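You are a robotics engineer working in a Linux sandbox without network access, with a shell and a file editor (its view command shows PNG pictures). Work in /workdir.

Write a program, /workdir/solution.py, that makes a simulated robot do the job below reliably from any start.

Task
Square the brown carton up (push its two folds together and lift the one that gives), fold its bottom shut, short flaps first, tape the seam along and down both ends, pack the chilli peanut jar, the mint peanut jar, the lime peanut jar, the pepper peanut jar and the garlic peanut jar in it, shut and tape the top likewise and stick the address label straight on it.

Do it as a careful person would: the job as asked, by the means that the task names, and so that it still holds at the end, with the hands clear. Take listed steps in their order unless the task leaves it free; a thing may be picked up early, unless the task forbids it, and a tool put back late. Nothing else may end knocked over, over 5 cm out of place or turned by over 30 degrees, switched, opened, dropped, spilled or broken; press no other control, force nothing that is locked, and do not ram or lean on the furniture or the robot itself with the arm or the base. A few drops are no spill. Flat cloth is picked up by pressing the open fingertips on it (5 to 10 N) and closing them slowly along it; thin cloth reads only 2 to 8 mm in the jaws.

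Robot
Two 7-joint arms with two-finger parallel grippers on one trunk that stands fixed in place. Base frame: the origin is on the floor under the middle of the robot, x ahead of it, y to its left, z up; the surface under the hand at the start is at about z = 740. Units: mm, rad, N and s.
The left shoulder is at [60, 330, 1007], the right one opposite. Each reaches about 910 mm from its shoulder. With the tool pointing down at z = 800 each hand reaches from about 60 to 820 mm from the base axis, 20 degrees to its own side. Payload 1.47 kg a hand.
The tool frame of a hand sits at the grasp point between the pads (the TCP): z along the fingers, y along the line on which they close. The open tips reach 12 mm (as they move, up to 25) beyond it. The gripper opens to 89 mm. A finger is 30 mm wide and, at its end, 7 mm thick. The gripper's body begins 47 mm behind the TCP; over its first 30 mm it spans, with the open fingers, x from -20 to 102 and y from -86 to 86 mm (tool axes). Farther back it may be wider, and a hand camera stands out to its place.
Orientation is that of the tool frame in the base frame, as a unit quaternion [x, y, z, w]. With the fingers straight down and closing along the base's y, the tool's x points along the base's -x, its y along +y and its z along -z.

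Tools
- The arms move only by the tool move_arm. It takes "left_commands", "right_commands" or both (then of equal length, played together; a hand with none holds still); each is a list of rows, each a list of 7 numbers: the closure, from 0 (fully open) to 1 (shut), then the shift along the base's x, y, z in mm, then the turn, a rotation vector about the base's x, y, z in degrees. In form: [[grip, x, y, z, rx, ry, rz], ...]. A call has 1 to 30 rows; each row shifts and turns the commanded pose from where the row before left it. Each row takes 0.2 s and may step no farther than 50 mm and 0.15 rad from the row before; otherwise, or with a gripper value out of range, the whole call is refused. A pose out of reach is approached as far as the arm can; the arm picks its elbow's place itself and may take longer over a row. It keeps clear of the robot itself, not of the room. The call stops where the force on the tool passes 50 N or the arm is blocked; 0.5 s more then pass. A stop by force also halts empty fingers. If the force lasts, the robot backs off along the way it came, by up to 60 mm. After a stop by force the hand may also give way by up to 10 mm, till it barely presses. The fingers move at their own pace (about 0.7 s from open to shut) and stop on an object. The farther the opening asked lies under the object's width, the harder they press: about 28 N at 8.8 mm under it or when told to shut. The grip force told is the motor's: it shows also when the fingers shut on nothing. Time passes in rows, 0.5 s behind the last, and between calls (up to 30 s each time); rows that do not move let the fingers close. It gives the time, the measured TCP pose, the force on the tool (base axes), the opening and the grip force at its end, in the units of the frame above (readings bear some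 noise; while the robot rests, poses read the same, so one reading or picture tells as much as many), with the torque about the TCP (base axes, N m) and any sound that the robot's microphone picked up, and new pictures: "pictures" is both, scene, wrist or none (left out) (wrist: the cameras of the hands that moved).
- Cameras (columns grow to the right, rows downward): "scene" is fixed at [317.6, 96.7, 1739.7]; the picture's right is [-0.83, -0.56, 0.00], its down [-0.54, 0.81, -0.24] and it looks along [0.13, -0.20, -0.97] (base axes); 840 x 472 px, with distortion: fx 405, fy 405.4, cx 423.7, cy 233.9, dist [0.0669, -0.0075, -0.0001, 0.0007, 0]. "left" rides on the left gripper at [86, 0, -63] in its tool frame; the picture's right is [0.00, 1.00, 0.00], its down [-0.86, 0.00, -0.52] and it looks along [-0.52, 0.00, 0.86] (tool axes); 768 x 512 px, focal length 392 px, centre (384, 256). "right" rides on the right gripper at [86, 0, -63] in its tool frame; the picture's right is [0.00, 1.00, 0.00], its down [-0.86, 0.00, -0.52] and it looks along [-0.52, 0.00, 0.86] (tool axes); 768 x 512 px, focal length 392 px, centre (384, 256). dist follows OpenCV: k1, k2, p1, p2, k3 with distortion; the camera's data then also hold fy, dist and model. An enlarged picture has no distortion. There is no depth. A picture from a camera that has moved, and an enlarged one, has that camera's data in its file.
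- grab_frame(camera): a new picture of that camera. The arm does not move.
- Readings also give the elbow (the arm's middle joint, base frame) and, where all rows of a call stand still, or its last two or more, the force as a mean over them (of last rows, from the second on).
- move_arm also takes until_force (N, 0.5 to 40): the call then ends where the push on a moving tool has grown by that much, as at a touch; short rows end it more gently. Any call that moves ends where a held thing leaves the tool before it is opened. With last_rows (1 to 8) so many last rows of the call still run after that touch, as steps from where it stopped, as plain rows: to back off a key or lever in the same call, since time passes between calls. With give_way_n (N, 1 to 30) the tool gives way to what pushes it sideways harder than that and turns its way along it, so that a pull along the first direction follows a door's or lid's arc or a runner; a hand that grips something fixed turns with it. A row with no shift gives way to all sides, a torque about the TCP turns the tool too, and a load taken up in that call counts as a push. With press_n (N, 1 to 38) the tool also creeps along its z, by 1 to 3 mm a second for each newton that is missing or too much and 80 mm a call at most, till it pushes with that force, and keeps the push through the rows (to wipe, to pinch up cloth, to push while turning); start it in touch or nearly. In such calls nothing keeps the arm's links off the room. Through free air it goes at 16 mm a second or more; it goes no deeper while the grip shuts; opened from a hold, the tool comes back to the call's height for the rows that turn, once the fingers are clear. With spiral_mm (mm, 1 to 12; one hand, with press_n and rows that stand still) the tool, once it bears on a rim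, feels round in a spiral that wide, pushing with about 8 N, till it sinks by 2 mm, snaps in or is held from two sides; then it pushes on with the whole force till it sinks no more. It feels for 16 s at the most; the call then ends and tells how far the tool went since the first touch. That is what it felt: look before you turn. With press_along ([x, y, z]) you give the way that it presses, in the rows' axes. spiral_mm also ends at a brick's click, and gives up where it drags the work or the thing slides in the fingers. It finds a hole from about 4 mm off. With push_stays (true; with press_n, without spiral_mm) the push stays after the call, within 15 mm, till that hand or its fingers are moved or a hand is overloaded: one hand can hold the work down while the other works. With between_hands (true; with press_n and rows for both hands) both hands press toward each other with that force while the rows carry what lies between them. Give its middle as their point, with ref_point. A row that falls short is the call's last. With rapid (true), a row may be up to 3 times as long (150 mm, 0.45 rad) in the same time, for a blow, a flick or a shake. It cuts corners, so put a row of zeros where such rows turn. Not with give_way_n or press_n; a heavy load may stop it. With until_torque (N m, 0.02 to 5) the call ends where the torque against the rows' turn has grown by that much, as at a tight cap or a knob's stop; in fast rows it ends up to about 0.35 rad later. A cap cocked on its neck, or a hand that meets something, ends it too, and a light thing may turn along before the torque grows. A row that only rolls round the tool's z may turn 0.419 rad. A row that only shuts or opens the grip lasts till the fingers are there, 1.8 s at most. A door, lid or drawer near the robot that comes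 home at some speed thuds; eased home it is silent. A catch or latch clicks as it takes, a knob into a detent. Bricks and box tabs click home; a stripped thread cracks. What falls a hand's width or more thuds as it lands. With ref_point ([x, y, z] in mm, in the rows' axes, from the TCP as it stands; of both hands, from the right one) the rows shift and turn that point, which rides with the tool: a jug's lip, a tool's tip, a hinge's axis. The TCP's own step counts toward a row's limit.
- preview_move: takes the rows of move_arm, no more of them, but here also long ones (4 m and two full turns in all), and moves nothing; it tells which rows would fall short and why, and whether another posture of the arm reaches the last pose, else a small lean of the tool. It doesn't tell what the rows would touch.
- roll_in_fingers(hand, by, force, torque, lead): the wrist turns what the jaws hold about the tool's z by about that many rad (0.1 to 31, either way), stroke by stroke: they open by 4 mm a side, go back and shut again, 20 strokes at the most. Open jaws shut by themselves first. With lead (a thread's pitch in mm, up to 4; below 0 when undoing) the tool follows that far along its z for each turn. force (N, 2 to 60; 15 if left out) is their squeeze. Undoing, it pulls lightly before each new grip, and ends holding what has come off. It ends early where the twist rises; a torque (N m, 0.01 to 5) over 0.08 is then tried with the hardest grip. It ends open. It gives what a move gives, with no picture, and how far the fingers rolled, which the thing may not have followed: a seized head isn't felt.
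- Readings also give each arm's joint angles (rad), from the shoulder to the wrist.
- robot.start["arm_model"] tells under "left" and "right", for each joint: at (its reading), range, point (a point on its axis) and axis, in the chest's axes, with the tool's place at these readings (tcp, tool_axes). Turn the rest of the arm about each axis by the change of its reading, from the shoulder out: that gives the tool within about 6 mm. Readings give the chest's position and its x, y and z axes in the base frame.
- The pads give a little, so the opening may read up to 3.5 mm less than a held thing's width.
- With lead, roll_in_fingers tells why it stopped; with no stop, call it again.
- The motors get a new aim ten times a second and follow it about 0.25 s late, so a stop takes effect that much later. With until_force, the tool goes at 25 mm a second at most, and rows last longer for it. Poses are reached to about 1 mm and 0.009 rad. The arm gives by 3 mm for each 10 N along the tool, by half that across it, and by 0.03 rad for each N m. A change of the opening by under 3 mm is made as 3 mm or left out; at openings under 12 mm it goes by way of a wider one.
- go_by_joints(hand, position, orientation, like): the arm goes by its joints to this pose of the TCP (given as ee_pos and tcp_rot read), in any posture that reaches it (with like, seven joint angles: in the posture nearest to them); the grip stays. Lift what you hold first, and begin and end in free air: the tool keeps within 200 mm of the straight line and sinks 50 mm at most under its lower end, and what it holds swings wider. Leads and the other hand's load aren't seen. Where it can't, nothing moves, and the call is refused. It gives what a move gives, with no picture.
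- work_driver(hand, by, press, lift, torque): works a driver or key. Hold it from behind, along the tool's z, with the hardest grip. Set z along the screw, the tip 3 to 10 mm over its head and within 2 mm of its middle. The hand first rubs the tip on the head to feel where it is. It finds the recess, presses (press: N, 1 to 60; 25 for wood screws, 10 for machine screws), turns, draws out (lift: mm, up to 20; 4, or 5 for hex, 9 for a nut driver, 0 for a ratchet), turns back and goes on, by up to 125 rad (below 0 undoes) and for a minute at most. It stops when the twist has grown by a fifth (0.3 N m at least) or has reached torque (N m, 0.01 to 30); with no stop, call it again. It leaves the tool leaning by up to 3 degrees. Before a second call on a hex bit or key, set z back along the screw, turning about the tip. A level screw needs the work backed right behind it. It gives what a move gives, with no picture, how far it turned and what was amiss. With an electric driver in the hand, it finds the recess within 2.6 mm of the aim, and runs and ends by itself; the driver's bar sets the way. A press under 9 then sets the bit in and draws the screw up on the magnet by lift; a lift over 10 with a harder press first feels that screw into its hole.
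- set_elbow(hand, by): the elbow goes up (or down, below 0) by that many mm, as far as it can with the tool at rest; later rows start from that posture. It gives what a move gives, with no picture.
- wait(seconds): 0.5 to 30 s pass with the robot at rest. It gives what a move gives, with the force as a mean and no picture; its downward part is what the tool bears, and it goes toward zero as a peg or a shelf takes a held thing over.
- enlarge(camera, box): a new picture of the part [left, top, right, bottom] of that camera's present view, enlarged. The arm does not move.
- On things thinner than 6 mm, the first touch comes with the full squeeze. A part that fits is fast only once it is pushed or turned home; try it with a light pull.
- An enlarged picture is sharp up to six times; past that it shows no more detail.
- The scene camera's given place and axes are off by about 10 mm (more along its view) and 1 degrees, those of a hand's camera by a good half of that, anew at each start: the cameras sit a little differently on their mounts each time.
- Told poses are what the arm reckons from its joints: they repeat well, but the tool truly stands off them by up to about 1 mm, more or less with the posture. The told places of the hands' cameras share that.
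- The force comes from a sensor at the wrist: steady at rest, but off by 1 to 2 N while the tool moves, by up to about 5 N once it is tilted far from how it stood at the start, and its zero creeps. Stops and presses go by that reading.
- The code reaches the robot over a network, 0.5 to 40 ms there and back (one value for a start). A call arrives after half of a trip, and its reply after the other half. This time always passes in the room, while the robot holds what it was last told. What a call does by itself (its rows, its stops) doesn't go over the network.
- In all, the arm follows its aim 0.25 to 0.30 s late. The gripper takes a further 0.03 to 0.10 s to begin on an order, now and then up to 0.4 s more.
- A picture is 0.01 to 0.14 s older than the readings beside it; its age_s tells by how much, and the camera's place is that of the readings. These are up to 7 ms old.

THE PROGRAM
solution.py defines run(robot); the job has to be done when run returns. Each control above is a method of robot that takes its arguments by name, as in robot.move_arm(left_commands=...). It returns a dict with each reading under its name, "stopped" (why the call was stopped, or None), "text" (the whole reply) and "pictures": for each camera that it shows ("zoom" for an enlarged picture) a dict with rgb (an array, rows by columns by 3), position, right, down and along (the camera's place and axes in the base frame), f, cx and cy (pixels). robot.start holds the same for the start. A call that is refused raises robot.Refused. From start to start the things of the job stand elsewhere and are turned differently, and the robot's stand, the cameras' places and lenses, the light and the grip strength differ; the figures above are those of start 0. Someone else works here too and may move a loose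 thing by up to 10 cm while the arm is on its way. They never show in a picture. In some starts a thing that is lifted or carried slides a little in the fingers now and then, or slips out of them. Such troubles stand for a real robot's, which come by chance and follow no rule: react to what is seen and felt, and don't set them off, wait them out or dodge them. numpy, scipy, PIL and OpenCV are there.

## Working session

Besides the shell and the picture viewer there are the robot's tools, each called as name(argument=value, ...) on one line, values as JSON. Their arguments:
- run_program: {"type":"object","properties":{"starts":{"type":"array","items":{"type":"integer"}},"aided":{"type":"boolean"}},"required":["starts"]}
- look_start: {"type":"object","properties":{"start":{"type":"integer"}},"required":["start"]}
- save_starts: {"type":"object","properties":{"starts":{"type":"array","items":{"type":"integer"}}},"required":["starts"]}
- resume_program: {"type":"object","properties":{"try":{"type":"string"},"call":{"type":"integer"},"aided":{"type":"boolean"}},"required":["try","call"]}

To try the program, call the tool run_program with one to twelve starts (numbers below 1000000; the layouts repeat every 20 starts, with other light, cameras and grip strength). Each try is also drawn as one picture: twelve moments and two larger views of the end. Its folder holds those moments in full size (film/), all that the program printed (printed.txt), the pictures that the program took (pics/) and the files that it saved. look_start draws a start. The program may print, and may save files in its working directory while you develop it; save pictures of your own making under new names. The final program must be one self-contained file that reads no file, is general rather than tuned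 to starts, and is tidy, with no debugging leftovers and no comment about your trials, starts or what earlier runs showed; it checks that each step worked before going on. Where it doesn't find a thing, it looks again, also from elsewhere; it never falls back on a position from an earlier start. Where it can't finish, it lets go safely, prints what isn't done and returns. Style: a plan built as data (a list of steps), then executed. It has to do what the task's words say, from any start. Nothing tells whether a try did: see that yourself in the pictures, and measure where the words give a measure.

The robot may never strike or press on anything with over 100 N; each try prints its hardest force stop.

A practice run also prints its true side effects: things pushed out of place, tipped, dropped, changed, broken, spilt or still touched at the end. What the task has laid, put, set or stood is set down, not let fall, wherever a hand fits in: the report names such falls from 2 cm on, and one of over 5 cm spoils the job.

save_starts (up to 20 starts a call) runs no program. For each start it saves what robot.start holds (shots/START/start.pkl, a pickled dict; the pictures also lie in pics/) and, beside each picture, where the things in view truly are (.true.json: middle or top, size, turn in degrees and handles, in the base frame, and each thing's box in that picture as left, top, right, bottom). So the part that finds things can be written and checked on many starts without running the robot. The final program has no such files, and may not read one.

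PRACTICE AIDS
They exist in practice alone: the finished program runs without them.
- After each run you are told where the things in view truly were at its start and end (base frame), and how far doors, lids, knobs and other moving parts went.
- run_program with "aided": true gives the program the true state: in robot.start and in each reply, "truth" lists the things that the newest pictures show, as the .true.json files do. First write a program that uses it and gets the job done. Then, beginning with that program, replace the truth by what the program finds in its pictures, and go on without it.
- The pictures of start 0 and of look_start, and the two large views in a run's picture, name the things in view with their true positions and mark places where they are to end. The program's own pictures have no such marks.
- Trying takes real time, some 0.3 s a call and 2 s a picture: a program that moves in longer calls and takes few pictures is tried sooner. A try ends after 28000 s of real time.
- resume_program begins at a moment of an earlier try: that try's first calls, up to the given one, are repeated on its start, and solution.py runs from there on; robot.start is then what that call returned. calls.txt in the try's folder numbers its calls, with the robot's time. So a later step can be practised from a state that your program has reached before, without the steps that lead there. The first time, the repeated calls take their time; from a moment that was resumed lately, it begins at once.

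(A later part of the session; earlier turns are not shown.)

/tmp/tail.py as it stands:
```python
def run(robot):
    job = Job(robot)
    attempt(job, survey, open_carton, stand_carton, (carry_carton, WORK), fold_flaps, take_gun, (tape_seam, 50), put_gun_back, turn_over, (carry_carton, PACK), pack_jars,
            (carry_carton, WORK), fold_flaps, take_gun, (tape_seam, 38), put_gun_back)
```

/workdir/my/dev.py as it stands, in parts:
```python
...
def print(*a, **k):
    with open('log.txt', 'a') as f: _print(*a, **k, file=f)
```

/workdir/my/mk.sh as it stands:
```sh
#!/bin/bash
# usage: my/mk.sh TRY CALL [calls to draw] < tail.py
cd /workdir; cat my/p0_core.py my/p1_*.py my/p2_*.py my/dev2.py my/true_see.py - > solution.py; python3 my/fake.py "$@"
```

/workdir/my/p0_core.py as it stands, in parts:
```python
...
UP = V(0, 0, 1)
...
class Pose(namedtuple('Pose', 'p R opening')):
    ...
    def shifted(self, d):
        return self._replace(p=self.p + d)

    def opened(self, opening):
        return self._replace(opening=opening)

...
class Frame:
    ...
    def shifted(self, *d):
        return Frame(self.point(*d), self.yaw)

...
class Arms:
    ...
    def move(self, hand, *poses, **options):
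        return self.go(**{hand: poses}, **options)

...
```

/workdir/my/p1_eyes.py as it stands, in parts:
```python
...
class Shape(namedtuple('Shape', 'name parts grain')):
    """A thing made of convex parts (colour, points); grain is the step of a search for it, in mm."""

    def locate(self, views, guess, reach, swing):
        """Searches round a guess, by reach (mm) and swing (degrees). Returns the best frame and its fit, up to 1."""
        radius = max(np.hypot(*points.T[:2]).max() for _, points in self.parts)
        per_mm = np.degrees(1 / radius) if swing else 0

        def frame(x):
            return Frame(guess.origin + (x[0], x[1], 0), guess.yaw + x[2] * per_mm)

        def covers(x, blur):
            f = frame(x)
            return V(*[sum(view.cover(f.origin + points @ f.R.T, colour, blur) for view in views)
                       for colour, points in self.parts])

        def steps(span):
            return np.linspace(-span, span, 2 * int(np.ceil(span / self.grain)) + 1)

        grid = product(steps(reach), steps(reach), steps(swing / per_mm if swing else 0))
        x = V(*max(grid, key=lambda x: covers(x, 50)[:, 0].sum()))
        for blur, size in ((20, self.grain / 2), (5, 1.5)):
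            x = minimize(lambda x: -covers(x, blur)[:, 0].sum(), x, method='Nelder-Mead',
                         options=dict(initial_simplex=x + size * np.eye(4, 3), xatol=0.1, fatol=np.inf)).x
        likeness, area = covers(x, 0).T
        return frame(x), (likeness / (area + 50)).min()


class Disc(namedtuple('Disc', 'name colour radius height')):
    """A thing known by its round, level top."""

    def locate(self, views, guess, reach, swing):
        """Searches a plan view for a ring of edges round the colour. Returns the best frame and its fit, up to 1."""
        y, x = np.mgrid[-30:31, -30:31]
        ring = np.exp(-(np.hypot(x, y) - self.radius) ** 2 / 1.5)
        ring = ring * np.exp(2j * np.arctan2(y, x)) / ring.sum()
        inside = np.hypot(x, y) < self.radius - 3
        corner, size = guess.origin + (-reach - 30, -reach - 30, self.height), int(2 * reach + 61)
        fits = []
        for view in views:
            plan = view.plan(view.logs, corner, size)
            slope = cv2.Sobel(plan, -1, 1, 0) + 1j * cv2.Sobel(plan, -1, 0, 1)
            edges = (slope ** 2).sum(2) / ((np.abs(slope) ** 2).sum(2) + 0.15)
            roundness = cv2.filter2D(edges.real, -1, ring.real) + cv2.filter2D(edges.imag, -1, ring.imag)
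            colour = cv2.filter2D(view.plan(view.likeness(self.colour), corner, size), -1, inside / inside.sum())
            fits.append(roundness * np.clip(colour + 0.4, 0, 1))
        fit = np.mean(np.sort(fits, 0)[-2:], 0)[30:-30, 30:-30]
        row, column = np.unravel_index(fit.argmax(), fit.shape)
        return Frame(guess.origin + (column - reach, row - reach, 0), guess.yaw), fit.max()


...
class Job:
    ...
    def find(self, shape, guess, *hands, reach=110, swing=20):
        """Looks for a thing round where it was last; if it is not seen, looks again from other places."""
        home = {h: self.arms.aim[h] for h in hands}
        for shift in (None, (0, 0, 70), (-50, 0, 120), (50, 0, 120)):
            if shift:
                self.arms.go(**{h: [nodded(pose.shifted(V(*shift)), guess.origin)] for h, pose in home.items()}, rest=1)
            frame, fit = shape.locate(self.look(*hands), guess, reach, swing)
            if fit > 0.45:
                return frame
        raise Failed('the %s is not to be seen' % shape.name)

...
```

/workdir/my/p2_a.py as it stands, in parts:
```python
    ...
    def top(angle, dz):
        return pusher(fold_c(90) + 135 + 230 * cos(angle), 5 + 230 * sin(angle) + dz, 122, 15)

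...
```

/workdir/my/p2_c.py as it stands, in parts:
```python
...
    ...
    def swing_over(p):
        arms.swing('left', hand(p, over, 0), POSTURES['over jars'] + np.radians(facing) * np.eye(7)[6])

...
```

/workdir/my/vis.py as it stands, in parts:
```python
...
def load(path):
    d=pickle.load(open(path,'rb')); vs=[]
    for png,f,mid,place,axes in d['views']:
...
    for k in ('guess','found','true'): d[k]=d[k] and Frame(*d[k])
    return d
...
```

```bash
cd /workdir; cat my/p2_c.py; cat my/dev2.py; cat my/true_see.py; cat my/plan.py; cat my/last.sh
```

```text
# ---------------------------------------------------------------- turning over, packing


def quarter_turn(job, middle, there, roll, extent, name):
    """Clasps the carton by its end walls, lifts it, rolls it by a quarter turn and sets it down."""
    arms, style = job.arms, Clasp(45, DOWN, AHEAD)
    shape = Shape('carton', [('brown', box(extent[0], (-LONG - 2, LONG + 2), V(0, extent[1]) + TABLE - middle.origin[2], 5))], 20)

    def above(frame):
        return both_clasp([(frame.shifted(0, 0, 130), roll + 10)], END_WALL + 40, style)

    for h, (pose,) in above(middle).items():
        arms.swing(h, pose, POSTURES[h + name])
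    middle = job.close_in(shape, middle, above)
    arms.go(**both_clasp([(middle, roll)], END_WALL + 16, style), step=20)
    arms.tare(*HANDS)
    half = squeeze_walls(arms, middle, roll, END_WALL - 3, style)
    start, end = middle.at_height(TABLE + 178), there.at_height(TABLE + 178)
    arms.go(**both_clasp([(start, roll), (start.toward(end, 0.5), roll + 45), (end, roll + 90)], half, style), step=15, turn=4.5)
    arms.go(**both_clasp([(there.shifted(0, 0, 20), roll + 90)], half, style), step=15)
    arms.go(**both_clasp([(there, roll + 90)], half, style), step=5, rest=1)
    show(arms, 'down', K=there)
    arms.go(**both_clasp([(there, roll + 90)], END_WALL + 6, style), step=5)
    arms.go(**both_clasp([(there.shifted(0, 0, 40), roll + 80)], END_WALL + 22, style), step=20)
    arms.go(**both_clasp([(there.at_height(TABLE + 230), roll + 70), (there.at_height(TABLE + 270), -30)], END_WALL + 40, style))


def turn_over(job):
    """Turns the carton onto its taped bottom, in two quarter turns about its long axis."""
    middle = Frame((*job.carton.origin[:2], TABLE + 130), job.carton.yaw + 90)
    lying = Frame((470, -218, TABLE + 97), 20)
    quarter_turn(job, middle, lying, -40, ((-SHORT - 2, SHORT + 2), 198), ' at end')
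    quarter_turn(job, lying, lying.at_height(TABLE + 68), -55, ((-130, 68), 197), ' at lying end')
    job.carton = Frame((*lying.origin[:2], UPRIGHT), lying.yaw - 90)


JAR_RADIUS, JAR_HEIGHT, JAR_GRIP = 26.0, 76.0, 48.0     # the TCP holds a jar this far over its foot
FLOOR = TABLE + 8
# Each jar's place in the carton: u, v, where the hand's camera faces (all in the carton's axes) and the hand's lean.
SLOTS = {
    'chilli': (73, 3, 167, -18),
    'mint': (0, 3, 15, 12),
    'lime': (-62, 4, 0, -10),
    'pepper': (31, 60, -90, -18),
    'garlic': (31, -49, 90, -11),
}
FACINGS = range(-195, 106, 15)     # where the left hand's camera can face


def upright_hand(p, facing, lean, opening):
    return Pose(V(*p), rz(facing + 180) @ ry(lean) @ DOWN, opening)


def hand_outline(opening):
    """Points on the fingers, the gripper's body and its camera, in the tool's axes."""
    y, z = opening / 2, tips(opening)
    boxes = [((-15, 15), (s * y, s * (y + 12)), (z - 45, z)) for s in (1, -1)]
    boxes += [((-12, 12), (s * y, s * (y + out)), (-70, front)) for out, front in ((18, -20), (31, -34), (45, -48)) for s in (1, -1)]
    boxes += [((-25, 25), (-52, 52), (-130, -47)), ((75, 110), (-20, 20), (-100, -58)), ((-55, -28), (-20, 20), (-120, -82))]
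    return np.vstack([np.stack(np.meshgrid(*[np.linspace(a, b, 5) for a, b in box]), -1).reshape(-1, 3) for box in boxes])


def best_facing(job, name, jar, lean, wanted):
    """The way to face at a jar that keeps the hand clear of the other jars and the carton."""
    outline = hand_outline(70)

    def merit(facing):
        pose = upright_hand(jar.origin + JAR_GRIP * UP, facing, lean, 70)
        points = pose.p + outline @ pose.R.T
        gaps = [(np.abs(frame.local(points)) - size).max(1).min() - 5
                for frame, size in ((job.carton, (LONG + 4, SHORT + 4, FLAP + 6)), (job.label.shifted(15, 0, -40), (75, 80, 42)))]
        for other, foot in job.jars.items():
            if other != name:
                d = points - foot.origin
                gaps.append(np.maximum(np.hypot(d[:, 0], d[:, 1]) - JAR_RADIUS, d[:, 2] - JAR_HEIGHT).min())
        return min(*gaps, 14) - 0.02 * abs(facing - wanted)

    print('   facing', name, wanted, max(FACINGS, key=merit), round(max(map(merit, FACINGS)), 1))
    return max(FACINGS, key=merit)


def pack_jar(job, name):
    """Takes a jar from above and stands it at its place in the carton."""
    arms, (u, v, turn, lean), over = job.arms, SLOTS[name], UPRIGHT + FLAP + 35
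    facing = None

    def hand(p, z, opening):
        return upright_hand((*p[:2], z + JAR_GRIP), facing, lean, opening)

    def swing_over(p):
        arms.swing('left', hand(p, over, 0), POSTURES['over jars'] + np.radians(facing) * np.eye(7)[6])

    def above(jar):
        nonlocal facing
        facing = best_facing(job, name, jar, lean, job.carton.yaw + turn)
        if facing is None or True:
            arms.move('left', arms.aim['left'].shifted((over + JAR_GRIP - arms.aim['left'].p[2]) * UP).opened(70))
            swing_over(jar.origin)
        return dict(left=[hand(jar.origin, jar.origin[2] + 90, 70)])

    foot = job.close_in(LIDS[name], job.jars[name], above, swing=0).origin
    print('jar', name, foot, facing)
    arms.move('left', hand(foot, foot[2] + 60, 70), hand(foot, foot[2], 70), step=12, rest=1)
    arms.set_jaws('left', 0)
    show(arms, 'gripped', ['left'])
    arms.holds['left'] = name + ' jar'
    arms.move('left', hand(foot, foot[2] + 20, 0), step=8, rest=2)
    show(arms, 'lifted', ['left'])
    arms.move('left', hand(foot, over, 0), step=30)
    facing, slot = job.carton.yaw + turn, job.carton.at_height(FLOOR).point(u, v, 0)
    swing_over(slot)
    show(arms, 'across', ['left'])
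    standing(job.carton, FLAP).locate(job.look('left'), job.carton, 60, 10)
    arms.move('left', hand(slot, over, 0), hand(slot, FLOOR + 24, 0), step=15, rest=1)
    arms.tare('left')
    touched = arms.move('left', hand(slot, FLOOR - 6, 0), step=3, until_force=3)
    show(arms, 'touch %s' % touched, ['left'])
    arms.holds['left'] = None
    arms.set_jaws('left', 60)
    arms.move('left', hand(slot, FLOOR + 60, 60), step=10)
    arms.move('left', hand(slot, over, 60), step=25, rest=1)
    job.find(LIDS[name], Frame(slot, 0), 'left', reach=24, swing=0)
    del job.jars[name]


def pack_jars(job):
    arms = job.arms
    arms.move('right', arms.aim['right'].shifted(V(0, -120, 30)))
    for name in SLOTS:
        pack_jar(job, name)
import json, time as _time
np.set_printoptions(precision=1, suppress=True, linewidth=200)
KNOWN = ('time:', 'left_', 'right_', 'chest', 'left joints allow', 'right joints allow')
class Log:
    def __init__(s, robot):
        s._r = robot; s.n = 0; s.start = robot.start; s.Refused = robot.Refused; s.truth = {}
        s._take(robot.start)
        if 'arm_model' not in s.start: s.start = dict(s.start, arm_model=ARM_MODEL)
    def _take(s, r):
        s.seen = []
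        for t in r.get('truth', []) or []:
            s.truth[t['name']] = t; s.seen.append(t['name'])
    def __getattr__(s, name):
        f = getattr(s._r, name)
        def call(**kw):
            r = f(**kw); s.n += 1; s._take(r)
            with open('states.jsonl', 'a') as fh: fh.write(json.dumps({'n': s.n, 'call': name, **{k: v for k, v in r.items() if k not in ('pictures', 'text')}}) + '\n')
            extra = [l for l in r['text'].split('\n') if l and not l.startswith(KNOWN) and 'so far' not in l]
            if extra and name not in ('enlarge','grab_frame'): print(f'   [{s.n} {name}]', ' | '.join(extra).replace('; the commanded pose is now the measured one','').replace('the force on the tool changed by as much as was asked','touch').split('; the commanded')[0][:300])
            return r
        return call
    def carton(s):
        T = s.truth; c = T.get('brown carton') if 'brown carton' in s.seen else None
        o = f"   [{s.n}] carton {c['centre']} yaw {c['yaw']} tilt {c['tilt']} " if c else f'   [{s.n}] '
        c = T.get('brown carton inside') if 'brown carton inside' in s.seen else None
        if c: o += f"in {c['top']} "
        for n in sorted(s.seen, key=lambda n: n.split()[::-1]):
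            t = T[n]
            if 'now' in t:
                w = n.split()[2:]
                o += ' ' + w[0][0].upper() + {'wall': 'w', 'top': 't', 'bottom': 'b'}[w[1]] + f"={t['now']:.0f}"
        print(o.replace('.0',''))
_print = print
def print(*a, **k):
    with open('log.txt', 'a') as f: _print(*a, **k, file=f)
DRY = 'DRY' in globals()
def show(arms, tag='', hs=HANDS, K=None):
    R = np.eye(3) if K is None else K.R
    print(f'[{arms.robot.n}]', tag, *[f"{h[0]} p{arms.place(h) if K is None else K.local(arms.place(h))} F{arms.force(h)@R} w{arms.opening(h)}" for h in hs])
def peek(arms, cam='scene'):
    arms.robot.grab_frame(camera=cam); arms.robot.carton()
def joints(arms):
    print('   q', *[np.round(arms.reply[h + '_joint angles'], 2).tolist() for h in HANDS])
ARM_MODEL = {'left': {'at': [0.4105, -0.53023, 0.03246, 2.07851, 0.01588, 1.59296, -2.70317], 'range': [[-3.05433, 3.05433], [-2.02458, 2.05949], [-3.05433, 3.05433], [-0.05236, 3.15905], [-3.05433, 3.05433], [-1.65806, 3.10669], [-3.05433, 3.05433]], 'point': [[60.0, 330.0, 0.0], [60.0, 330.0, 0.0], [-75.9, 389.1, 252.8], [-35.0, 369.5, 279.3], [272.8, 223.6, 364.4], [272.8, 223.6, 364.4], [341.6, 191.3, 267.4]], 'axis': [[0.0, 0.0, -1.0], [0.3991, 0.9169, 0.0], [0.4637, -0.2018, -0.8627], [0.4246, 0.9052, 0.0164], [-0.905, 0.4249, -0.0223], [0.425, 0.9052, 0.0007], [-0.0004, -0.0005, 1.0]], 'slides': [False, False, False, False, False, False, False], 'tcp': [341.7, 191.4, 117.6], 'tool_axes': [[-1.0, 0.0004, -0.0004], [0.0004, 1.0, 0.0005], [0.0004, 0.0005, -1.0]]}, 'right': {'at': [0.78959, -0.27681, -0.13142, 2.03802, -0.03613, 1.37864, -2.47139], 'range': [[-3.05433, 3.05433], [-2.02458, 2.05949], [-3.05433, 3.05433], [-0.05236, 3.15905], [-3.05433, 3.05433], [-1.65806, 3.10669], [-3.05433, 3.05433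]], 'point': [[60.0, -330.0, 0.0], [60.0, -330.0, 0.0], [3.6, -386.9, 281.8], [43.7, -356.2, 296.1], [320.6, -140.4, 306.6], [320.6, -140.4, 306.6], [380.1, -93.2, 209.6]], 'axis': [[0.0, 0.0, 1.0], [-0.7101, 0.7041, 0.0], [-0.1925, -0.1941, 0.9619], [-0.6151, 0.7876, 0.0358], [0.7693, 0.6096, -0.1912], [-0.621, 0.7838, 0.0004], [-0.0004, 0.0002, -1.0]], 'slides': [False, False, False, False, False, False, False], 'tcp': [380.1, -93.2, 59.8], 'tool_axes': [[-1.0, 0.0003, 0.0004], [0.0003, 1.0, 0.0002], [-0.0004, 0.0002, -1.0]]}}
import pickle
_Job = Job; _loc = {Shape: Shape.locate, Disc: Disc.locate}
LOG = None
def true_frame(name, guess):
    T = LOG.truth
    if DRY and not T:
        for c in ('scene', 'left', 'right'): T.update({t['name']: t for t in json.load(open(f'/workdir/shots/{TRY if TRY.isdigit() else TRY.split("start")[1]}/pics/000_{c}.true.json'))['things']})
    z = guess.origin[2]
    if name == 'flat carton': t = T['brown carton']; return Frame((*t['centre'][:2], z), t['yaw'] + 90)
    if name == 'tape gun':
        if DRY and 'red tape gun' not in T: return Frame((411, -552, 769), 0)
        t = T['red tape gun']; return Frame(t['handles'][0], t['yaw'])
    if name == 'address label': t = T[name]; return Frame(t['centre'], guess.yaw + wrap(t['yaw'] + 90 - guess.yaw, 180))
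    if name.endswith('jar'): t = T[name.replace('jar', 'peanut jar')]; return Frame(V(*t['centre']) - (0, 0, 38), guess.yaw)
    if name == 'carton' and not DRY:
        a, b = T['brown carton'], T['brown carton back wall']
        return Frame((*(V(*a['centre']) + b['centre'])[:2] / 2, z), guess.yaw + wrap(a['yaw'] - guess.yaw, 90))
def locate(shape, views, guess, reach, swing):
    try: true = true_frame(shape.name, guess)
    except KeyError: true = None
    if DRY: return (true if true and LOG.n < 9 else guess), 1
    t = _time.time(); frame, fit = _loc[type(shape)](shape, views, guess, reach, swing)
    print(f'[{LOG.n}] see {shape.name} {frame.origin} {frame.yaw:.1f} fit {fit:.2f} moved {np.linalg.norm(frame.origin - guess.origin):.0f}',
          f'err {true.local(frame.origin)} {frame.yaw - true.yaw:.1f}' if true else '', f'{_time.time() - t:.1f}s')
    pickle.dump(dict(views=[(cv2.imencode('.png', v.rgb)[1], v.f, v.middle, v.place, v.axes) for v in views], shape=tuple(shape), guess=(guess.origin, guess.yaw), reach=reach, swing=swing,
                     found=(frame.origin, frame.yaw), true=true and (true.origin, true.yaw)), open(f'see_{LOG.n:03d}_{shape.name.split()[0]}.pkl', 'wb'))
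    return frame, fit
Shape.locate = Disc.locate = locate
if DRY:
    calibrate = lambda *a: np.zeros(6)
    find_seam = lambda view, carton: carton
    class View:
        def __init__(s, *a): s.place = V(0, 0, 2000)
class Job(_Job):
    def __init__(s, robot, state=None):
        global LOG
        LOG = Log(robot); _Job.__init__(s, LOG)
        for h in HANDS:
            if s.arms.aim[h].opening < 30: s.arms.aim[h] = s.arms.aim[h].opened(0)
        if state:
            F = lambda v: Frame(v[1], v[2]) if isinstance(v, tuple) and v[0] == 'F' else {k: F(x) for k, x in v.items()} if isinstance(v, dict) else V(*v) if isinstance(v, list) else v
            for k, v in state.items():
                if k == 'aim': s.arms.aim = {h: Pose(V(*p), np.array(R), o) for h, (p, R, o) in v.items()}
                elif k in ('zero', 'holds'): setattr(s.arms, k, F(v))
                else: setattr(s, k, F(v))
def dump(job):
    F = lambda v: ('F', v.origin.tolist(), float(v.yaw)) if isinstance(v, Frame) else {k: F(x) for k, x in v.items()} if isinstance(v, dict) else v.tolist() if isinstance(v, (np.ndarray, np.floating)) else v
    d = {k: F(v) for k, v in vars(job).items() if k not in ('robot', 'arms')}
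    d.update(zero=F(job.arms.zero), holds=job.arms.holds, aim={h: (p.p.tolist(), p.R.tolist(), float(p.opening)) for h, p in job.arms.aim.items()})
    open(f'job_{LOG.n}.txt', 'w').write(repr(d))
def attempt(job, *steps):
    try:
        for f in steps:
            f, *a = f if isinstance(f, tuple) else (f,)
            f(job, *a); print('==', f.__name__, job.robot.n, 't', round(job.arms.reply['time'])); joints(job.arms); dump(job)
    except (Failed, job.robot.Refused) as e:
        print('FAILED', e); show(job.arms); joints(job.arms); peek(job.arms)
def camera_at(target, distance, yaw, pitch, opening=0):
    R = rz(yaw) @ ry(31.15 - pitch) @ DOWN
    return Pose(V(*target) - R @ V(-0.517, 0, 0.856) * distance - R @ V(86, 0, -63), R, opening)
import sys; sys.path.insert(0,'/workdir/my')
from kin import *
from base import *
from mont import mont
Q0={'left':np.array([0.466,-0.337,-0.098,2.079,-0.033,1.398,-2.761]),'right':np.array([1.421,-0.49,-0.848,2.121,-0.368,1.374,-2.431])}
rng=np.random.default_rng(0)
def sols(h,p,R,n=60):
    out=[]
    for i in range(n):
        q=LO+(HI-LO)*rng.random(7); q[1]=rng.uniform(-1,1); q[3]=rng.uniform(.5,2.5)
        q,e=ik(h,p,R,q,it=50)
        if e<1: out.append(q)
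    return out
def follow(h,q,poses,k=0.0,pref=None):
    out=[]
    for p,R in poses:
        a,B,_,_=fk(h,q); rv=Rot.from_matrix(R@B.T).as_rotvec(); n=int(max(np.linalg.norm(p-a)/40,np.linalg.norm(rv)/.15))+1
        for i in range(1,n+1):
            pp,RR=a+(p-a)*i/n,Rot.from_rotvec(rv*i/n).as_matrix()@B
            if k: q,e=ik(h,pp,RR,q,it=3,k=k,pref=pref)
            q,e=ik(h,pp,RR,q)
        out.append((q,e))
    return out
def worst(c):
    k=min(c,key=lambda n:c[n][0]); return (k,)+c[k]
np.set_printoptions(precision=2,suppress=True,linewidth=200)
#!/bin/bash
d=$(ls -d /workdir/runs/* | tail -1); echo $d; cat $d/log.txt | cut -c1-${1:-190}; tail -5 $d/printed.txt
```

```bash
cd /workdir; cat my/fake.py; cat my/kin.py; cat my/sv.py; ls runs/060_start16 runs/063_start16; ls shots; ls pics start0 start0/pics
```

```text
"""dry run: python3 my/fake.py TRY CALL  (kinematics only)"""
import sys,json,pickle,os; sys.path.insert(0,'/workdir/my')
from kin import *
H=('left','right')
def state(tr,call):
    if call==0:
        s=pickle.load(open(f'/workdir/shots/{tr}/start.pkl','rb')); return s
    d=f'/workdir/runs/{tr}'; S=[json.loads(l) for l in open(d+'/states.jsonl')]
    n=len([l for l in open(d+'/calls.txt') if l.strip() and l.split()[0].isdigit()])
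    return S[call-(n-len(S))-1]
class Refused(Exception): pass
class Fake:
    Refused=Refused
    def __init__(s,st,verbose=True):
        s.start=dict(st,text=''); s.q={h:np.array(st[h+'_joint angles']) for h in H}
        s.p={h:(np.array(st[h+'_ee_pos']),Rot.from_quat(st[h+'_tcp_rot']).as_matrix()) for h in H}; s.w={h:st[h+'_grip_width'] for h in H}; s.n=0; s.t=0; s.extra={}; s.trace=[]; s.rec=[]; s.warn=0
    def reply(s,text=''):
        r={'stopped':None,'text':text,'truth':[],'pictures':{'left':0,'right':0},'time':s.t}
        for h in H:
            r[h+'_ee_pos']=list(s.p[h][0]); r[h+'_tcp_rot']=list(Rot.from_matrix(s.p[h][1]).as_quat()); r[h+'_contact_force']=[0,0,0]; r[h+'_wrist_torque']=[0,0,0]; r[h+'_grip_width']=s.w[h]; r[h+'_finger_force']=0; r[h+'_joint angles']=list(s.q[h])
        return r
    def move_arm(s,left_commands=None,right_commands=None,**kw):
        s.n+=1; C={h:c for h,c in zip(H,(left_commands,right_commands)) if c}; W={}
        def note(k,v,info=''):
            if k not in W or v<W[k][0]: W[k]=(round(float(v),2),info)
        for i in range(len(list(C.values())[0])):
            s.t+=0.2
            for h,c in C.items():
                row=c[i]; p,R=s.p[h]; p=p+np.array(row[1:4]); R=Rot.from_rotvec(np.radians(row[4:7])).as_matrix()@R; s.p[h]=(p,R); s.w[h]=89*(1-row[0])
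                q,e=ik(h,p,R,s.q[h])
                if e>1: note(h+' UNREACHABLE',-e,f'row {i} {np.round(p)} q{np.round(q,2)}')
                if np.abs(q-s.q[h]).max()>0.6: note(h+' jump',-np.abs(q-s.q[h]).max(),f'row {i}')
                s.q[h]=q
                if q[3]<0.75: note(h+' stretched',q[3],f'row {i} {np.round(p)}')
                m=np.minimum(q-LO,HI-q)
                if m.min()<0.1: note(h+' limit',m.min(),f'j{m.argmin()+1} row {i}')
                for k,(d,l) in clear(h,q,s.w[h],extra=s.extra).items():
                    if d<(12 if l<8 else 1) and not (k=='table' and l==8): note(f'{h} {k}',d,f'link {l} row {i}')
                d=self_clear(h,q,s.w[h])
                if d<15: note(h+' self',d,f'row {i}')
            s.rec.append((s.n,{h:s.p[h]+(s.w[h],) for h in H}))
            d=pair_clear(s.q['left'],s.q['right'],s.w['left'],s.w['right'])
            if d[0]<(25 if min(d[1:])>=7 else 55): note('pair',d[0],f'links {d[1:]} row {i}')
        s.t+=0.5; s.trace.append({h:s.q[h].copy() for h in H})
        W={k:v for k,v in W.items() if not (k=='right gun')}; s.warn+=bool(W)
        if W and s.warn<=120: sys.stdout.write(f'call {s.n}: '+'; '.join(f'{k} {v[0]} {v[1]}' for k,v in W.items())+'\n')
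        return s.reply()
    def go_by_joints(s,hand,position,orientation,like=None):
        s.n+=1; h=hand; p=np.array(position); R=Rot.from_quat(orientation).as_matrix()
        q,e=ik(h,p,R,like if like is not None else s.q[h],it=150); W=[]
        if e>1: W.append(f'UNREACHABLE {e:.0f}')
        if like is not None and np.abs(q-like).max()>0.7: W.append(f'far from like {np.round(q,2).tolist()}')
        q0=s.q[h]; p0=s.p[h][0]; worst={}
        for t in np.linspace(0,1,15):
            s.q[h]=q0+(q-q0)*t; a=fk(h,s.q[h])[0]
            v={k:d for k,(d,l) in clear(h,s.q[h],s.w[h],extra=s.extra).items()}; v['self']=self_clear(h,s.q[h],s.w[h])-10; v['pair']=pair_clear(s.q['left'],s.q['right'],s.w['left'],s.w['right'])[0]-35
            v['line']=200-np.linalg.norm(a-(p0+(p-p0)*np.clip((a-p0)@(p-p0)/max(1,(p-p0)@(p-p0)),0,1))); v['sink']=a[2]-min(p0[2],p[2])+35
            for k,d in v.items(): worst[k]=min(worst.get(k,1e9),d)
        W+=[f'{k} {d:.0f}' for k,d in worst.items() if d<20]
        s.p[h]=(p,R); s.t+=3; s.rec.append((s.n,{h:s.p[h]+(s.w[h],) for h in H})); s.trace.append({h:s.q[h].copy() for h in H})
        if W: sys.stdout.write(f'call {s.n} swing {h}: '+'; '.join(W)+'\n')
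        return s.reply()
    def __getattr__(s,name):
        def f(**kw): s.n+=1; s.trace.append({h:s.q[h].copy() for h in H}); return s.reply()
        return f
if __name__=='__main__':
    os.makedirs('/tmp/dry',exist_ok=True); src=open('/workdir/solution.py').read(); os.chdir('/tmp/dry'); open('log.txt','w'); g={'DRY':True,'TRY':sys.argv[1]}; exec(src,g)
    f=Fake(state(sys.argv[1],int(sys.argv[2]))); g['FAKE']=f; g['run'](f); pickle.dump(f.rec,open('/tmp/dry/rows.pkl','wb')); print(*[l for l in open('log.txt') if l.startswith(('FAIL',))],sep='',end=''); print('dry ok',f.n,'calls',round(f.t),'s',{h:np.round(f.q[h],2) for h in H})
    if len(sys.argv)>3:
        ims=[view([caps(h,f.trace[int(k)-1][h],f.w[h]) for h in H],list(WORLD.values())[:5]+g.get('BOXES',[]),0.33) for k in sys.argv[3:]]
        cv2.imwrite('/workdir/my/a.png',np.vstack(ims))
import numpy as np, cv2
from scipy.spatial.transform import Rotation as Rot
PT=np.array([[0,0,0],[0,0,0],[0,0,293],[52.5,0,293],[-25,0,635.5],[-25,0,635.5],[-101,0,732.5]],float)
TCP=np.array([-101,0,882.3]); R0=np.diag([-1.,-1,1])
LO=np.array([-3.054,-2.024,-3.054,-0.052,-3.054,-1.658,-3.054]); HI=np.array([3.054,2.059,3.054,3.159,3.054,3.106,3.054])
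def base(h): return np.array([60,330 if h=='left' else -330,1007.])
def axes(h):
    s=-1 if h=='left' else 1
    return np.array([[0,0,s],[0,1,0],[0,0,s],[0,1,0],[0,0,s],[0,1,0],[0,0,s]],float)
def rotm(a,t):
    K=np.array([[0,-a[2],a[1]],[a[2],0,-a[0]],[-a[1],a[0],0]]); return np.eye(3)+np.sin(t)*K+(1-np.cos(t))*K@K
def fk(h,q):
    R=np.eye(3);t=base(h);A=axes(h);F=[];P=[];W=[]
    for i in range(7):
        P.append(R@PT[i]+t);W.append(R@A[i])
        Ri=rotm(A[i],q[i]); t=t+R@(PT[i]-Ri@PT[i]);R=R@Ri;F.append((R,t))
    p=R@TCP+t;P=np.array(P);W=np.array(W)
    J=np.vstack([np.cross(W,p-P).T,W.T])
    return p,R@R0,J,F
def ik(h,p,R,q,it=60,pref=None,k=0.0):
    q=np.array(q,float)
    for _ in range(it):
        a,B,J,_F=fk(h,q); e=np.r_[(p-a)/300,Rot.from_matrix(R@B.T).as_rotvec()]; J=J.copy(); J[:3]/=300
        n=np.linalg.norm(e)
        if n<2e-4 and k==0: break
        if n>0.3: e*=0.3/n
        w=np.ones(7)
        for rep in range(3):
            Jw=J*w; Ji=Jw.T@np.linalg.inv(Jw@Jw.T+1e-4*np.eye(6)); dq=w*(Ji@e)
            if k: dq+=w*((np.eye(7)-Ji@Jw)@(k*((pref if pref is not None else (LO+HI)/2)-q)))
            bad=((q+dq<LO)|(q+dq>HI))&(w>0)
            if not bad.any(): break
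            w[bad]=0
        q=np.clip(q+dq,LO,HI)
    a,B,_J,_F=fk(h,q)
    return q,np.linalg.norm(p-a)+300*np.linalg.norm(Rot.from_matrix(R@B.T).as_rotvec())
# link, from, to, radius (zero pose coordinates)
CAPS=[(0,(0,0,-267),(0,0,0),50),(1,(0,0,0),(0,-90,0),50),(1,(0,-90,0),(0,-75,70),48),(1,(0,-75,70),(0,0,130),46),(1,(0,0,130),(0,0,200),46),
      (2,(0,0,200),(52.5,0,293),47),(3,(52.5,0,293),(52.5,80,293),46),(3,(52.5,80,293),(-25,40,370),45),(3,(-25,40,370),(-25,0,400),43),(3,(-25,0,400),(-25,0,480),42),
      (4,(-25,0,480),(-25,70,550),32),(4,(-25,70,550),(-25,82,635.5),34),(5,(-25,70,635.5),(-25,-10,635.5),39),(5,(-25,-5,635.5),(-101,0,630),39),(5,(-101,0,630),(-101,0,725),38)]
HAND=[((0,-17,-130),(0,17,-130),33),((0,-25,-70),(0,25,-70),27),((0,-22,-100),(0,22,-100),30),((95,0,-78),(95,0,-78),22),((90,0,-80),(35,0,-125),8),((-42,0,-95),(-42,0,-110),17)]
def caps(h,q,width=0):
    mirror=h=='right'
    p,R,J,F=fk(h,q);out=[]
    m=np.array([1,-1 if mirror else 1,1])
    for l,a,b,r in CAPS:
        Q,t=F[l]; out.append((Q@(m*a)+t,Q@(m*b)+t,r,l))
    for a,b,r in HAND: out.append((R@np.array(a,float)+p,R@np.array(b,float)+p,r,7))
    e=12+12.5*np.sqrt(max(0,1-(width/89)**2))
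    for s in (1,-1):
        for x in (-9,9): out.append((R@np.array([x,s*(width/2+5),e-6])+p,R@np.array([x,s*(width/2+7),e-50])+p,6,8))
        out.append((R@np.array([0,s*(width/2+9),e-50])+p,R@np.array([0,s*(44+width*0.38),-40-width*0.35])+p,9,8))
    return out

def seg_pts(cs,step=15):
    P=[];Rr=[];L=[]
    for a,b,r,l in cs:
        n=int(np.linalg.norm(b-a)/step)+2
        for t in np.linspace(0,1,n): P.append(a+(b-a)*t);Rr.append(r);L.append(l)
    return np.array(P),np.array(Rr),np.array(L)
def box_dist(P,c,half,R=np.eye(3)):
    q=np.abs((P-np.array(c,float))@R)-np.array(half,float)
_l=Rot.from_euler('y',20,degrees=True).as_matrix()
WORLD={'table':((650,-400,640),(355,950,100),np.eye(3)),'jars':((460,120,783),(135,80,43),np.eye(3)),'feeder':((705,95,777),(65,85,38),np.eye(3)),
       'leaflet':((797,-220,872),(4,210,141),_l),'trunk':((40,0,640),(140,470,100),np.eye(3)),'wall':((500,590,1000),(1000,100,1000),np.eye(3)),'gun':((500,-530,770),(160,75,32),np.eye(3)),'mast':((-90,0,1200),(30,35,500),np.eye(3))}
def clear(h,q,width=0,extra={},minlink=1,maxlink=8):
    P,r,L=seg_pts(caps(h,q,width)); k=(L>=minlink)&(L<=maxlink); P,r,L=P[k],r[k],L[k]; out={}
    for n,(c,hf,R) in {**WORLD,**extra}.items():
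        d=box_dist(P,c,hf,R)-r; i=d.argmin(); out[n]=(round(d[i]),int(L[i]))
    return out
def self_clear(h,q,width=0):
    P,r,L=seg_pts(caps(h,q,width)); D=np.linalg.norm(P[:,None]-P[None],axis=2)-r[:,None]-r[None]
    m=((L[:,None]<=1)&(L[None]>=4))|((L[:,None]<=3)&(L[None]>=7))|((L[:,None]==4)&(L[None]>=7))
    return D[m].min()
def pair_clear(ql,qr,wl=0,wr=0):
    P,r,L=seg_pts(caps('left',ql,wl)); Q,s,M=seg_pts(caps('right',qr,wr))
    D=np.linalg.norm(P[:,None]-Q[None],axis=2)-r[:,None]-s[None]; i=np.unravel_index(D.argmin(),D.shape)
    return round(D.min()),int(L[i[0]]),int(M[i[1]])
def view(items,boxes,s=0.45):
    """three orthographic views; items: list of capsule lists"""
    ims=[]
    for eu,ev,ou,ov,W,H in (((0,-1,0),(-1,0,0),600,950,1400,1100),((0,-1,0),(0,0,-1),600,1600,1400,900),((1,0,0),(0,0,-1),150,1600,1150,900)):
        eu=np.array(eu);ev=np.array(ev);im=np.full((int(1100*s),int(W*s),3),255,np.uint8); dep=np.cross(eu,ev)
        f=lambda P:(int((P@eu+ou)*s),int((P@ev+ov)*s))
        for c,hf,R in boxes:
            C=[np.array(c)+R@(np.array(hf)*[i,j,k]) for i in(1,-1) for j in(1,-1) for k in(1,-1)]
            for i in range(8):
                for j in (1,2,4):
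                    if i^j>i: cv2.line(im,f(C[i]),f(C[i^j]),(0,90,160),1)
        for k,cs in enumerate(items):
            for a,b,r,l in sorted(cs,key=lambda c:-(c[0]+c[1])@dep):
                col=[(230,170,170),(170,170,230),(120,200,120)][k%3]
                cv2.line(im,f(a),f(b),(60,60,60),int(2*r*s)+2); cv2.line(im,f(a),f(b),col,max(1,int(2*r*s)))
        ims.append(im)
    return np.hstack(ims)
exec(open('/workdir/my/vis.py').read())
run=glob.glob(f'/workdir/runs/{sys.argv[1]}*')[0]; ims=[]
for n in sys.argv[4:]:
    for f in sorted(glob.glob(f'{run}/see_{n}*.pkl')):
        d=load(f); ims+=[both(d,k) for k in range(min(2,len(d['views'])))]
sheet(ims,int(sys.argv[2]),int(sys.argv[3]))
runs/060_start16:
calls.txt
film.png
job_44.txt
job_57.txt
job_8.txt
log.txt
printed.txt
see_007_tape.pkl
see_014_carton.pkl
see_018_carton.pkl
see_034_carton.pkl
see_050_carton.pkl
see_057_carton.pkl
see_062_chilli.pkl
see_073_chilli.pkl
see_076_mint.pkl
see_078_mint.pkl
see_080_mint.pkl
see_092_mint.pkl
see_094_mint.pkl
see_096_mint.pkl
see_098_mint.pkl
solution.py
states.jsonl

runs/063_start16:
calls.txt
film.png
log.txt
printed.txt
see_006_chilli.pkl
see_012_carton.pkl
see_019_chilli.pkl
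see_024_mint.pkl
see_030_carton.pkl
see_037_mint.pkl
see_042_lime.pkl
see_048_carton.pkl
see_055_lime.pkl
see_060_pepper.pkl
see_062_pepper.pkl
see_064_pepper.pkl
see_066_pepper.pkl
see_071_pepper.pkl
see_073_pepper.pkl
solution.py
states.jsonl
0
1
10
11
12
13
14
15
16
17
18
19
2
3
4
5
6
7
8
9
pics:

start0:
pics

start0/pics:
000_left.json
000_left.png
000_right.json
000_right.png
000_scene.json
000_scene.png
```

View /workdir/start0/pics/000_scene.png

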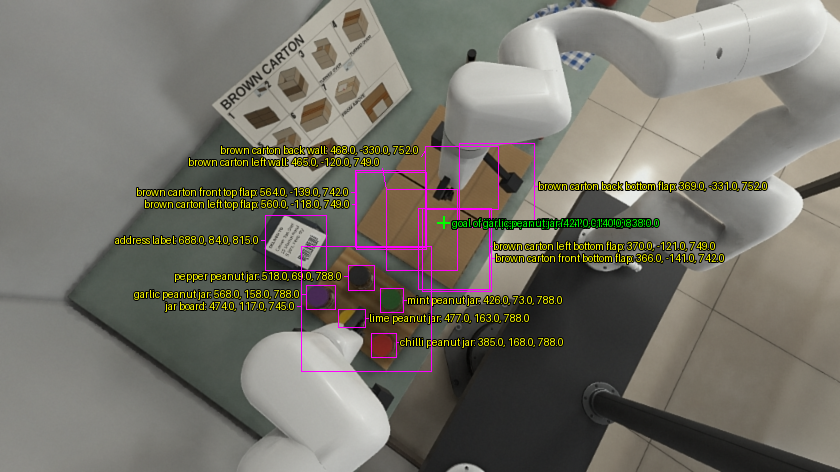

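```bash
cd /workdir; cat runs/063_start16/log.txt | cut -c1-200; cat my/vis.py; python3 - <<'E'
import json
for c in ('scene',):
    for t in json.load(open(f'/workdir/shots/0/pics/000_{c}.true.json'))['things']: print(t)
E
```

```text
   facing chilli 95.44976242189729 -180 8.5
[6] see chilli jar [369.9 165.4 750. ] 0.0 fit 0.97 moved 4 err [-3.1 -0.6  0. ] 0.0 0.2s
jar chilli [369.9 165.4 750. ] -180
[8] gripped l p[369.8 166.2 797.3] F[ 0.3 -0.2  0.2] w51.1
[9] lifted l p[369.8 165.3 817.9] F[ 0.  -0.1 -1. ] w51.1
[11] across l p[ 460.4 -208.1 1017.5] F[ 0.3 -0.3 -1.1] w51.1
[12] see carton [ 430.7 -135.8  838. ] -71.1 fit 0.93 moved 5 err [-5.2 -2.2  0. ] -0.1 0.1s
   [15 move_arm] stopped in row 10 (left hand): touch
[15] touch True l p[ 460.1 -208.7  800.9] F[-0.2  0.2  0.8] w51.1
[19] see chilli jar [ 459.6 -210.6  748. ] 0.0 fit 0.85 moved 3 err [-1.4  0.4  1. ] 0.0 0.1s
   facing mint -56.55023757810271 -15 10.5
[24] see mint jar [419.9  72.9 750. ] 0.0 fit 0.96 moved 1 err [ 0.9 -1.1  0. ] 0.0 0.1s
jar mint [419.9  72.9 750. ] -15
[26] gripped l p[419.6  72.8 797.4] F[ 0.3  0.  -0. ] w52.2
[27] lifted l p[419.7  73.1 817.8] F[ 0.2  0.3 -1. ] w52.2
[29] across l p[ 437.1 -137.7 1018.6] F[ 0.3 -0.  -1.4] w52.2
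[30] see carton [ 433.4 -141.1  838. ] -71.2 fit 0.59 moved 1 err [ 0.7 -1.4  0. ] -0.2 0.1s
   [33 move_arm] stopped in row 10 (left hand): touch
[33] touch True l p[ 436.2 -139.5  794.5] F[-0.  -0.4  0.9] w52.2
[37] see mint jar [ 435.6 -139.4  748. ] 0.0 fit 0.90 moved 1 err [-0.4 -1.4  1. ] 0.0 0.1s
   facing lime -71.55023757810271 -120 13.0
[42] see lime jar [463.  162.9 750. ] 0.0 fit 0.94 moved 2 err [-2.  -3.1  0. ] 0.0 0.1s
jar lime [463.  162.9 750. ] -120
[44] gripped l p[462.5 162.8 798.5] F[-0.1 -0.3  0.1] w52.2
[45] lifted l p[462.8 162.9 818.6] F[-0.1 -0.2 -0.8] w52.2
[47] across l p[ 418.7  -79.9 1017.5] F[ 0.1 -0.  -1. ] w52.2
[48] see carton [ 434.6 -143.   838. ] -71.3 fit 0.89 moved 3 err [ 2.8 -0.9  0. ] -0.3 0.1s
   [51 move_arm] stopped in row 11 (left hand): touch
[51] touch True l p[417.8 -79.5 795.8] F[-0.6 -0.3  1. ] w52.2
[55] see lime jar [417.  -77.1 748. ] 0.0 fit 0.78 moved 3 err [-1.  -1.1  1. ] 0.0 0.1s
   facing pepper -161.55023757810272 105 8.7
[60] see pepper jar [571.7 114.9 750. ] 0.0 fit 0.12 moved 75 err [60.7 40.9  0. ] 0.0 0.2s
[62] see pepper jar [615.6 154.1 750. ] 0.0 fit 0.20 moved 133 err [104.6  80.1   0. ] 0.0 0.2s
[64] see pepper jar [613.4 153.8 750. ] 0.0 fit 0.10 moved 131 err [102.4  79.8   0. ] 0.0 0.2s
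[66] see pepper jar [316.6  92.4 750. ] 0.0 fit 0.63 moved 195 err [-194.4   18.4    0. ] 0.0 0.2s
   facing pepper -161.55023757810272 -165 13.9
[71] see pepper jar [316.4  20.8 750. ] 0.0 fit -0.39 moved 72 err [-194.6  -53.2    0. ] 0.0 0.1s
[73] see pepper jar [202.1  80.7 750. ] 0.0 fit 0.92 moved 115 err [-308.9    6.7    0. ] 0.0 0.2s
   facing pepper -161.55023757810272 -165 13.9
   [75 go_by_joints] the left forearm leant on something, up to 49 N | stopped (left hand): the arm was blocked (forearm on something outside)
FAILED stopped (left hand): the arm was blocked (forearm on something outside); the commanded pose is now the measured one
[75]  l p[ 214.4   77.3 1017.8] F[-0.2 -0.1  0.2] w69.9 r p[ 474.6 -368.9 1038.4] F[-0.1  0.1 -0. ] w55.9
   q [0.53, -0.78, 0.52, 2.49, 0.12, 1.29, -1.99] [-0.12, -0.32, -0.0, 2.19, 0.07, 1.14, -0.51]
   [76] carton [344, -174, 792] yaw 109 tilt 90 in [436, -143, 748]  Lb=90 Bt=1 Ft=1 Lt=0 Rt=0 Lw=88 Rw=88
import glob,pickle,time,sys
for f in ['/workdir/my/p0_core.py']+sorted(glob.glob('/workdir/my/p1_*.py')+glob.glob('/workdir/my/p2_*.py')): exec(open(f).read())
np.set_printoptions(precision=1,suppress=True,linewidth=200)
def draw(view,shape,f,im=None,col=(255,255,0)):
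    im=view.rgb[:,:,::-1].copy() if im is None else im
    for c,p in shape.parts if isinstance(shape,Shape) else [(0,drum(0,0,shape.radius,(shape.height,)))]:
        px=view.pixels(f.origin+p@f.R.T)
        if len(px)>2: cv2.polylines(im,[(np.clip(cv2.convexHull(px.astype(np.float32)),-1e4,1e4)*16).astype(np.int32)],True,col,1,cv2.LINE_AA,4)
    return im
def sheet(ims,cols,w,path='/workdir/my/a.png'):
    ims=[cv2.resize(i if i.ndim==3 else cv2.cvtColor(((i+1)*127).astype(np.uint8),cv2.COLOR_GRAY2BGR),(w,w*i.shape[0]//i.shape[1]),interpolation=cv2.INTER_AREA) for i in ims]
    while len(ims)%cols: ims.append(np.zeros_like(ims[0]))
    cv2.imwrite(path,np.vstack([np.hstack(ims[i:i+cols]) for i in range(0,len(ims),cols)]))
def load(path):
    d=pickle.load(open(path,'rb')); vs=[]
    for png,f,mid,place,axes in d['views']:
        v=View.__new__(View); v.rgb=cv2.imdecode(png,1); v.f,v.middle,v.place,v.axes,v.maps=f,mid,place,axes,{}; v.logs=np.log(cv2.GaussianBlur(v.rgb.astype(np.float32),(0,0),.8)+6); vs.append(v)
    d['views']=vs; d['shape']=(Shape if len(d['shape'])==3 else Disc)(*d['shape'])
    for k in ('guess','found','true'): d[k]=d[k] and Frame(*d[k])
    return d
def both(d,k=0):
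    v=d['views'][k]; im=draw(v,d['shape'],d['found'],col=(0,0,255))
    return draw(v,d['shape'],d['true'] or d['guess'],im,(255,255,0))
{'name': 'brown carton', 'centre': [465.0, -140.0, 742.0], 'size': [230.0, 101.0, 4.0], 'yaw': -89.0, 'tilt': 0, 'foot_top_z': [740.0, 743.0]}
{'name': 'chilli peanut jar', 'centre': [385.0, 168.0, 788.0], 'size': [52.0, 52.0, 76.0], 'yaw': -102.0, 'tilt': 0, 'foot_top_z': [750.0, 826.0], 'box': [371, 333, 396, 357]}
{'name': 'brown carton inside', 'top': [421.0, -140.0, 838.0], 'size': [218.0, 178.0], 'yaw': -89.0}
{'name': 'mint peanut jar', 'centre': [426.0, 73.0, 788.0], 'size': [52.0, 52.0, 76.0], 'yaw': -93.0, 'tilt': 0, 'foot_top_z': [750.0, 826.0], 'box': [380, 288, 403, 312]}
{'name': 'lime peanut jar', 'centre': [477.0, 163.0, 788.0], 'size': [52.0, 52.0, 76.0], 'yaw': -84.0, 'tilt': 0, 'foot_top_z': [750.0, 826.0], 'box': [338, 309, 365, 327]}
{'name': 'pepper peanut jar', 'centre': [518.0, 69.0, 788.0], 'size': [52.0, 52.0, 76.0], 'yaw': -102.0, 'tilt': 0, 'foot_top_z': [750.0, 826.0], 'box': [348, 265, 374, 290]}
{'name': 'garlic peanut jar', 'centre': [568.0, 158.0, 788.0], 'size': [52.0, 52.0, 76.0], 'yaw': -93.0, 'tilt': 0, 'foot_top_z': [750.0, 826.0], 'box': [306, 285, 335, 309]}
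{'name': 'address label', 'centre': [688.0, 84.0, 815.0], 'size': [91.0, 114.0, 0.0], 'yaw': -83.0, 'tilt': 0, 'foot_top_z': [814.0, 816.0], 'box': [265, 215, 326, 270]}
{'name': 'brown carton left wall', 'centre': [465.0, -120.0, 749.0], 'moves': 'turns', 'axis': [-1.0, -0.01, 0.0], 'pivot': [466.0, -215.0, 751.0], 'now': 2.0, 'shut_open': [90.0, 0.0], 'box': [386, 189, 457, 270]}
{'name': 'brown carton left bottom flap', 'centre': [370.0, -121.0, 749.0], 'handles': [[331.0, -152.0, 750.0]], 'moves': 'turns', 'axis': [0.01, -1.0, 0.03], 'pivot': [418.0, -120.0, 749.0], 'now': 0.0, 'shut_open': [90.0, 0.0], 'box': [418, 208, 489, 289]}
{'name': 'brown carton front bottom flap', 'centre': [366.0, -141.0, 742.0], 'handles': [[326.0, -104.0, 742.0]], 'moves': 'turns', 'axis': [-0.01, 1.0, 0.0], 'pivot': [415.0, -140.0, 742.0], 'now': 0.0, 'shut_open': [90.0, 0.0], 'box': [422, 208, 491, 291]}
{'name': 'brown carton back wall', 'centre': [468.0, -330.0, 752.0], 'moves': 'turns', 'axis': [-1.0, -0.01, 0.0], 'pivot': [469.0, -445.0, 750.0], 'now': 178.0, 'shut_open': [90.0, 0.0], 'box': [425, 146, 498, 209]}
{'name': 'brown carton back bottom flap', 'centre': [369.0, -331.0, 752.0], 'handles': [[329.0, -369.0, 752.0]], 'moves': 'turns', 'axis': [0.01, -1.0, 0.0], 'pivot': [417.0, -330.0, 752.0], 'now': 0.0, 'shut_open': [90.0, 0.0], 'box': [459, 143, 534, 227]}
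{'name': 'brown carton left top flap', 'centre': [560.0, -118.0, 749.0], 'handles': [[600.0, -118.0, 749.0]], 'moves': 'turns', 'axis': [-0.01, 1.0, -0.03], 'pivot': [512.0, -119.0, 749.0], 'now': 0.0, 'shut_open': [90.0, 0.0], 'box': [356, 172, 426, 249]}
{'name': 'brown carton front top flap', 'centre': [564.0, -139.0, 742.0], 'handles': [[604.0, -138.0, 742.0]], 'moves': 'turns', 'axis': [0.01, -1.0, 0.0], 'pivot': [516.0, -139.0, 742.0], 'now': 0.0, 'shut_open': [90.0, 0.0], 'box': [355, 170, 425, 247]}
{'name': 'jar board', 'centre': [474.0, 117.0, 745.0], 'size': [180.0, 260.0, 10.0], 'yaw': -93.0, 'tilt': 0, 'foot_top_z': [740.0, 750.0], 'box': [301, 246, 431, 371]}
```

```bash
cd /workdir; python3 - <<'E'
p='my/p2_c.py'; s=open(p).read()
s=s.replace("""        if facing is None or True:
            arms.move('left', arms.aim['left'].shifted((over + JAR_GRIP - arms.aim['left'].p[2]) * UP).opened(70))
            swing_over(jar.origin)
""","""        arms.move('left', arms.aim['left'].shifted((over + JAR_GRIP - arms.aim['left'].p[2]) * UP).opened(70))
        swing_over(jar.origin)
""")
open(p,'w').write(s)
p='my/p1_eyes.py'; s=open(p).read()
s=s.replace('''search for it, in mm."""

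    def locate''','''search for it, in mm."""

    least_fit = 0.42

    def locate''')
s=s.replace('''round, level top."""

    def locate''','''round, level top."""

    least_fit = 0.55

    def locate''')
s=s.replace("if fit > 0.45:","if fit > shape.least_fit:")
open(p,'w').write(s)
E
my/mk.sh 3 0 < /tmp/tail.py
```

```text
call 1 swing left: wall 2
call 31: pair -12.0 links (7, 8) row 11
call 33: pair -11.0 links (7, 8) row 0
call 34: pair -4.0 links (7, 8) row 0
call 35: pair 17.0 links (8, 8) row 0
call 54 swing right: pair 14; sink -102
call 72: pair 6.0 links (8, 8) row 8
call 73: pair 23.0 links (8, 8) row 0
call 141 swing left: sink 2
call 142 swing right: gun 8; line 10; sink -154
call 171 swing left: line -5
call 172 swing right: sink 17
call 190: left jars -48.0 link 8 row 7
call 191: left jars -44.0 link 8 row 0
call 192: left jars -46.0 link 8 row 0
call 193: left jars -6.0 link 8 row 0
call 208: left jars -49.0 link 8 row 7
call 209: left jars -44.0 link 8 row 0
call 210: left jars -46.0 link 8 row 0
call 211: left jars -5.0 link 8 row 0
call 226: left jars -49.0 link 8 row 7
call 227: left jars -44.0 link 8 row 0
call 228: left jars -47.0 link 8 row 0
call 229: left jars -5.0 link 8 row 0
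call 244: left jars -48.0 link 8 row 7
call 245: left jars -44.0 link 8 row 0
call 246: left jars -44.0 link 8 row 0
call 247: left jars -6.0 link 8 row 0
call 262: left jars -45.0 link 8 row 7
call 263: left jars -48.0 link 8 row 0
call 264: left jars -44.0 link 8 row 0
call 265: left jars -5.0 link 8 row 0
call 275 swing left: pair 17
call 294: pair 6.0 links (8, 8) row 8
call 295: pair 23.0 links (8, 8) row 0
call 349: right self 11.64 row 11
call 350: right self 7.62 row 4
call 351: right self 8.95 row 0
dry ok 362 calls 600 s {'left': array([-0.4,  0.3,  0.7,  1.8,  0.5,  1.4, -2.1]), 'right': array([-0.1, -0.4, -0.5,  2.5,  0.2,  0.6,  2.4])}
```

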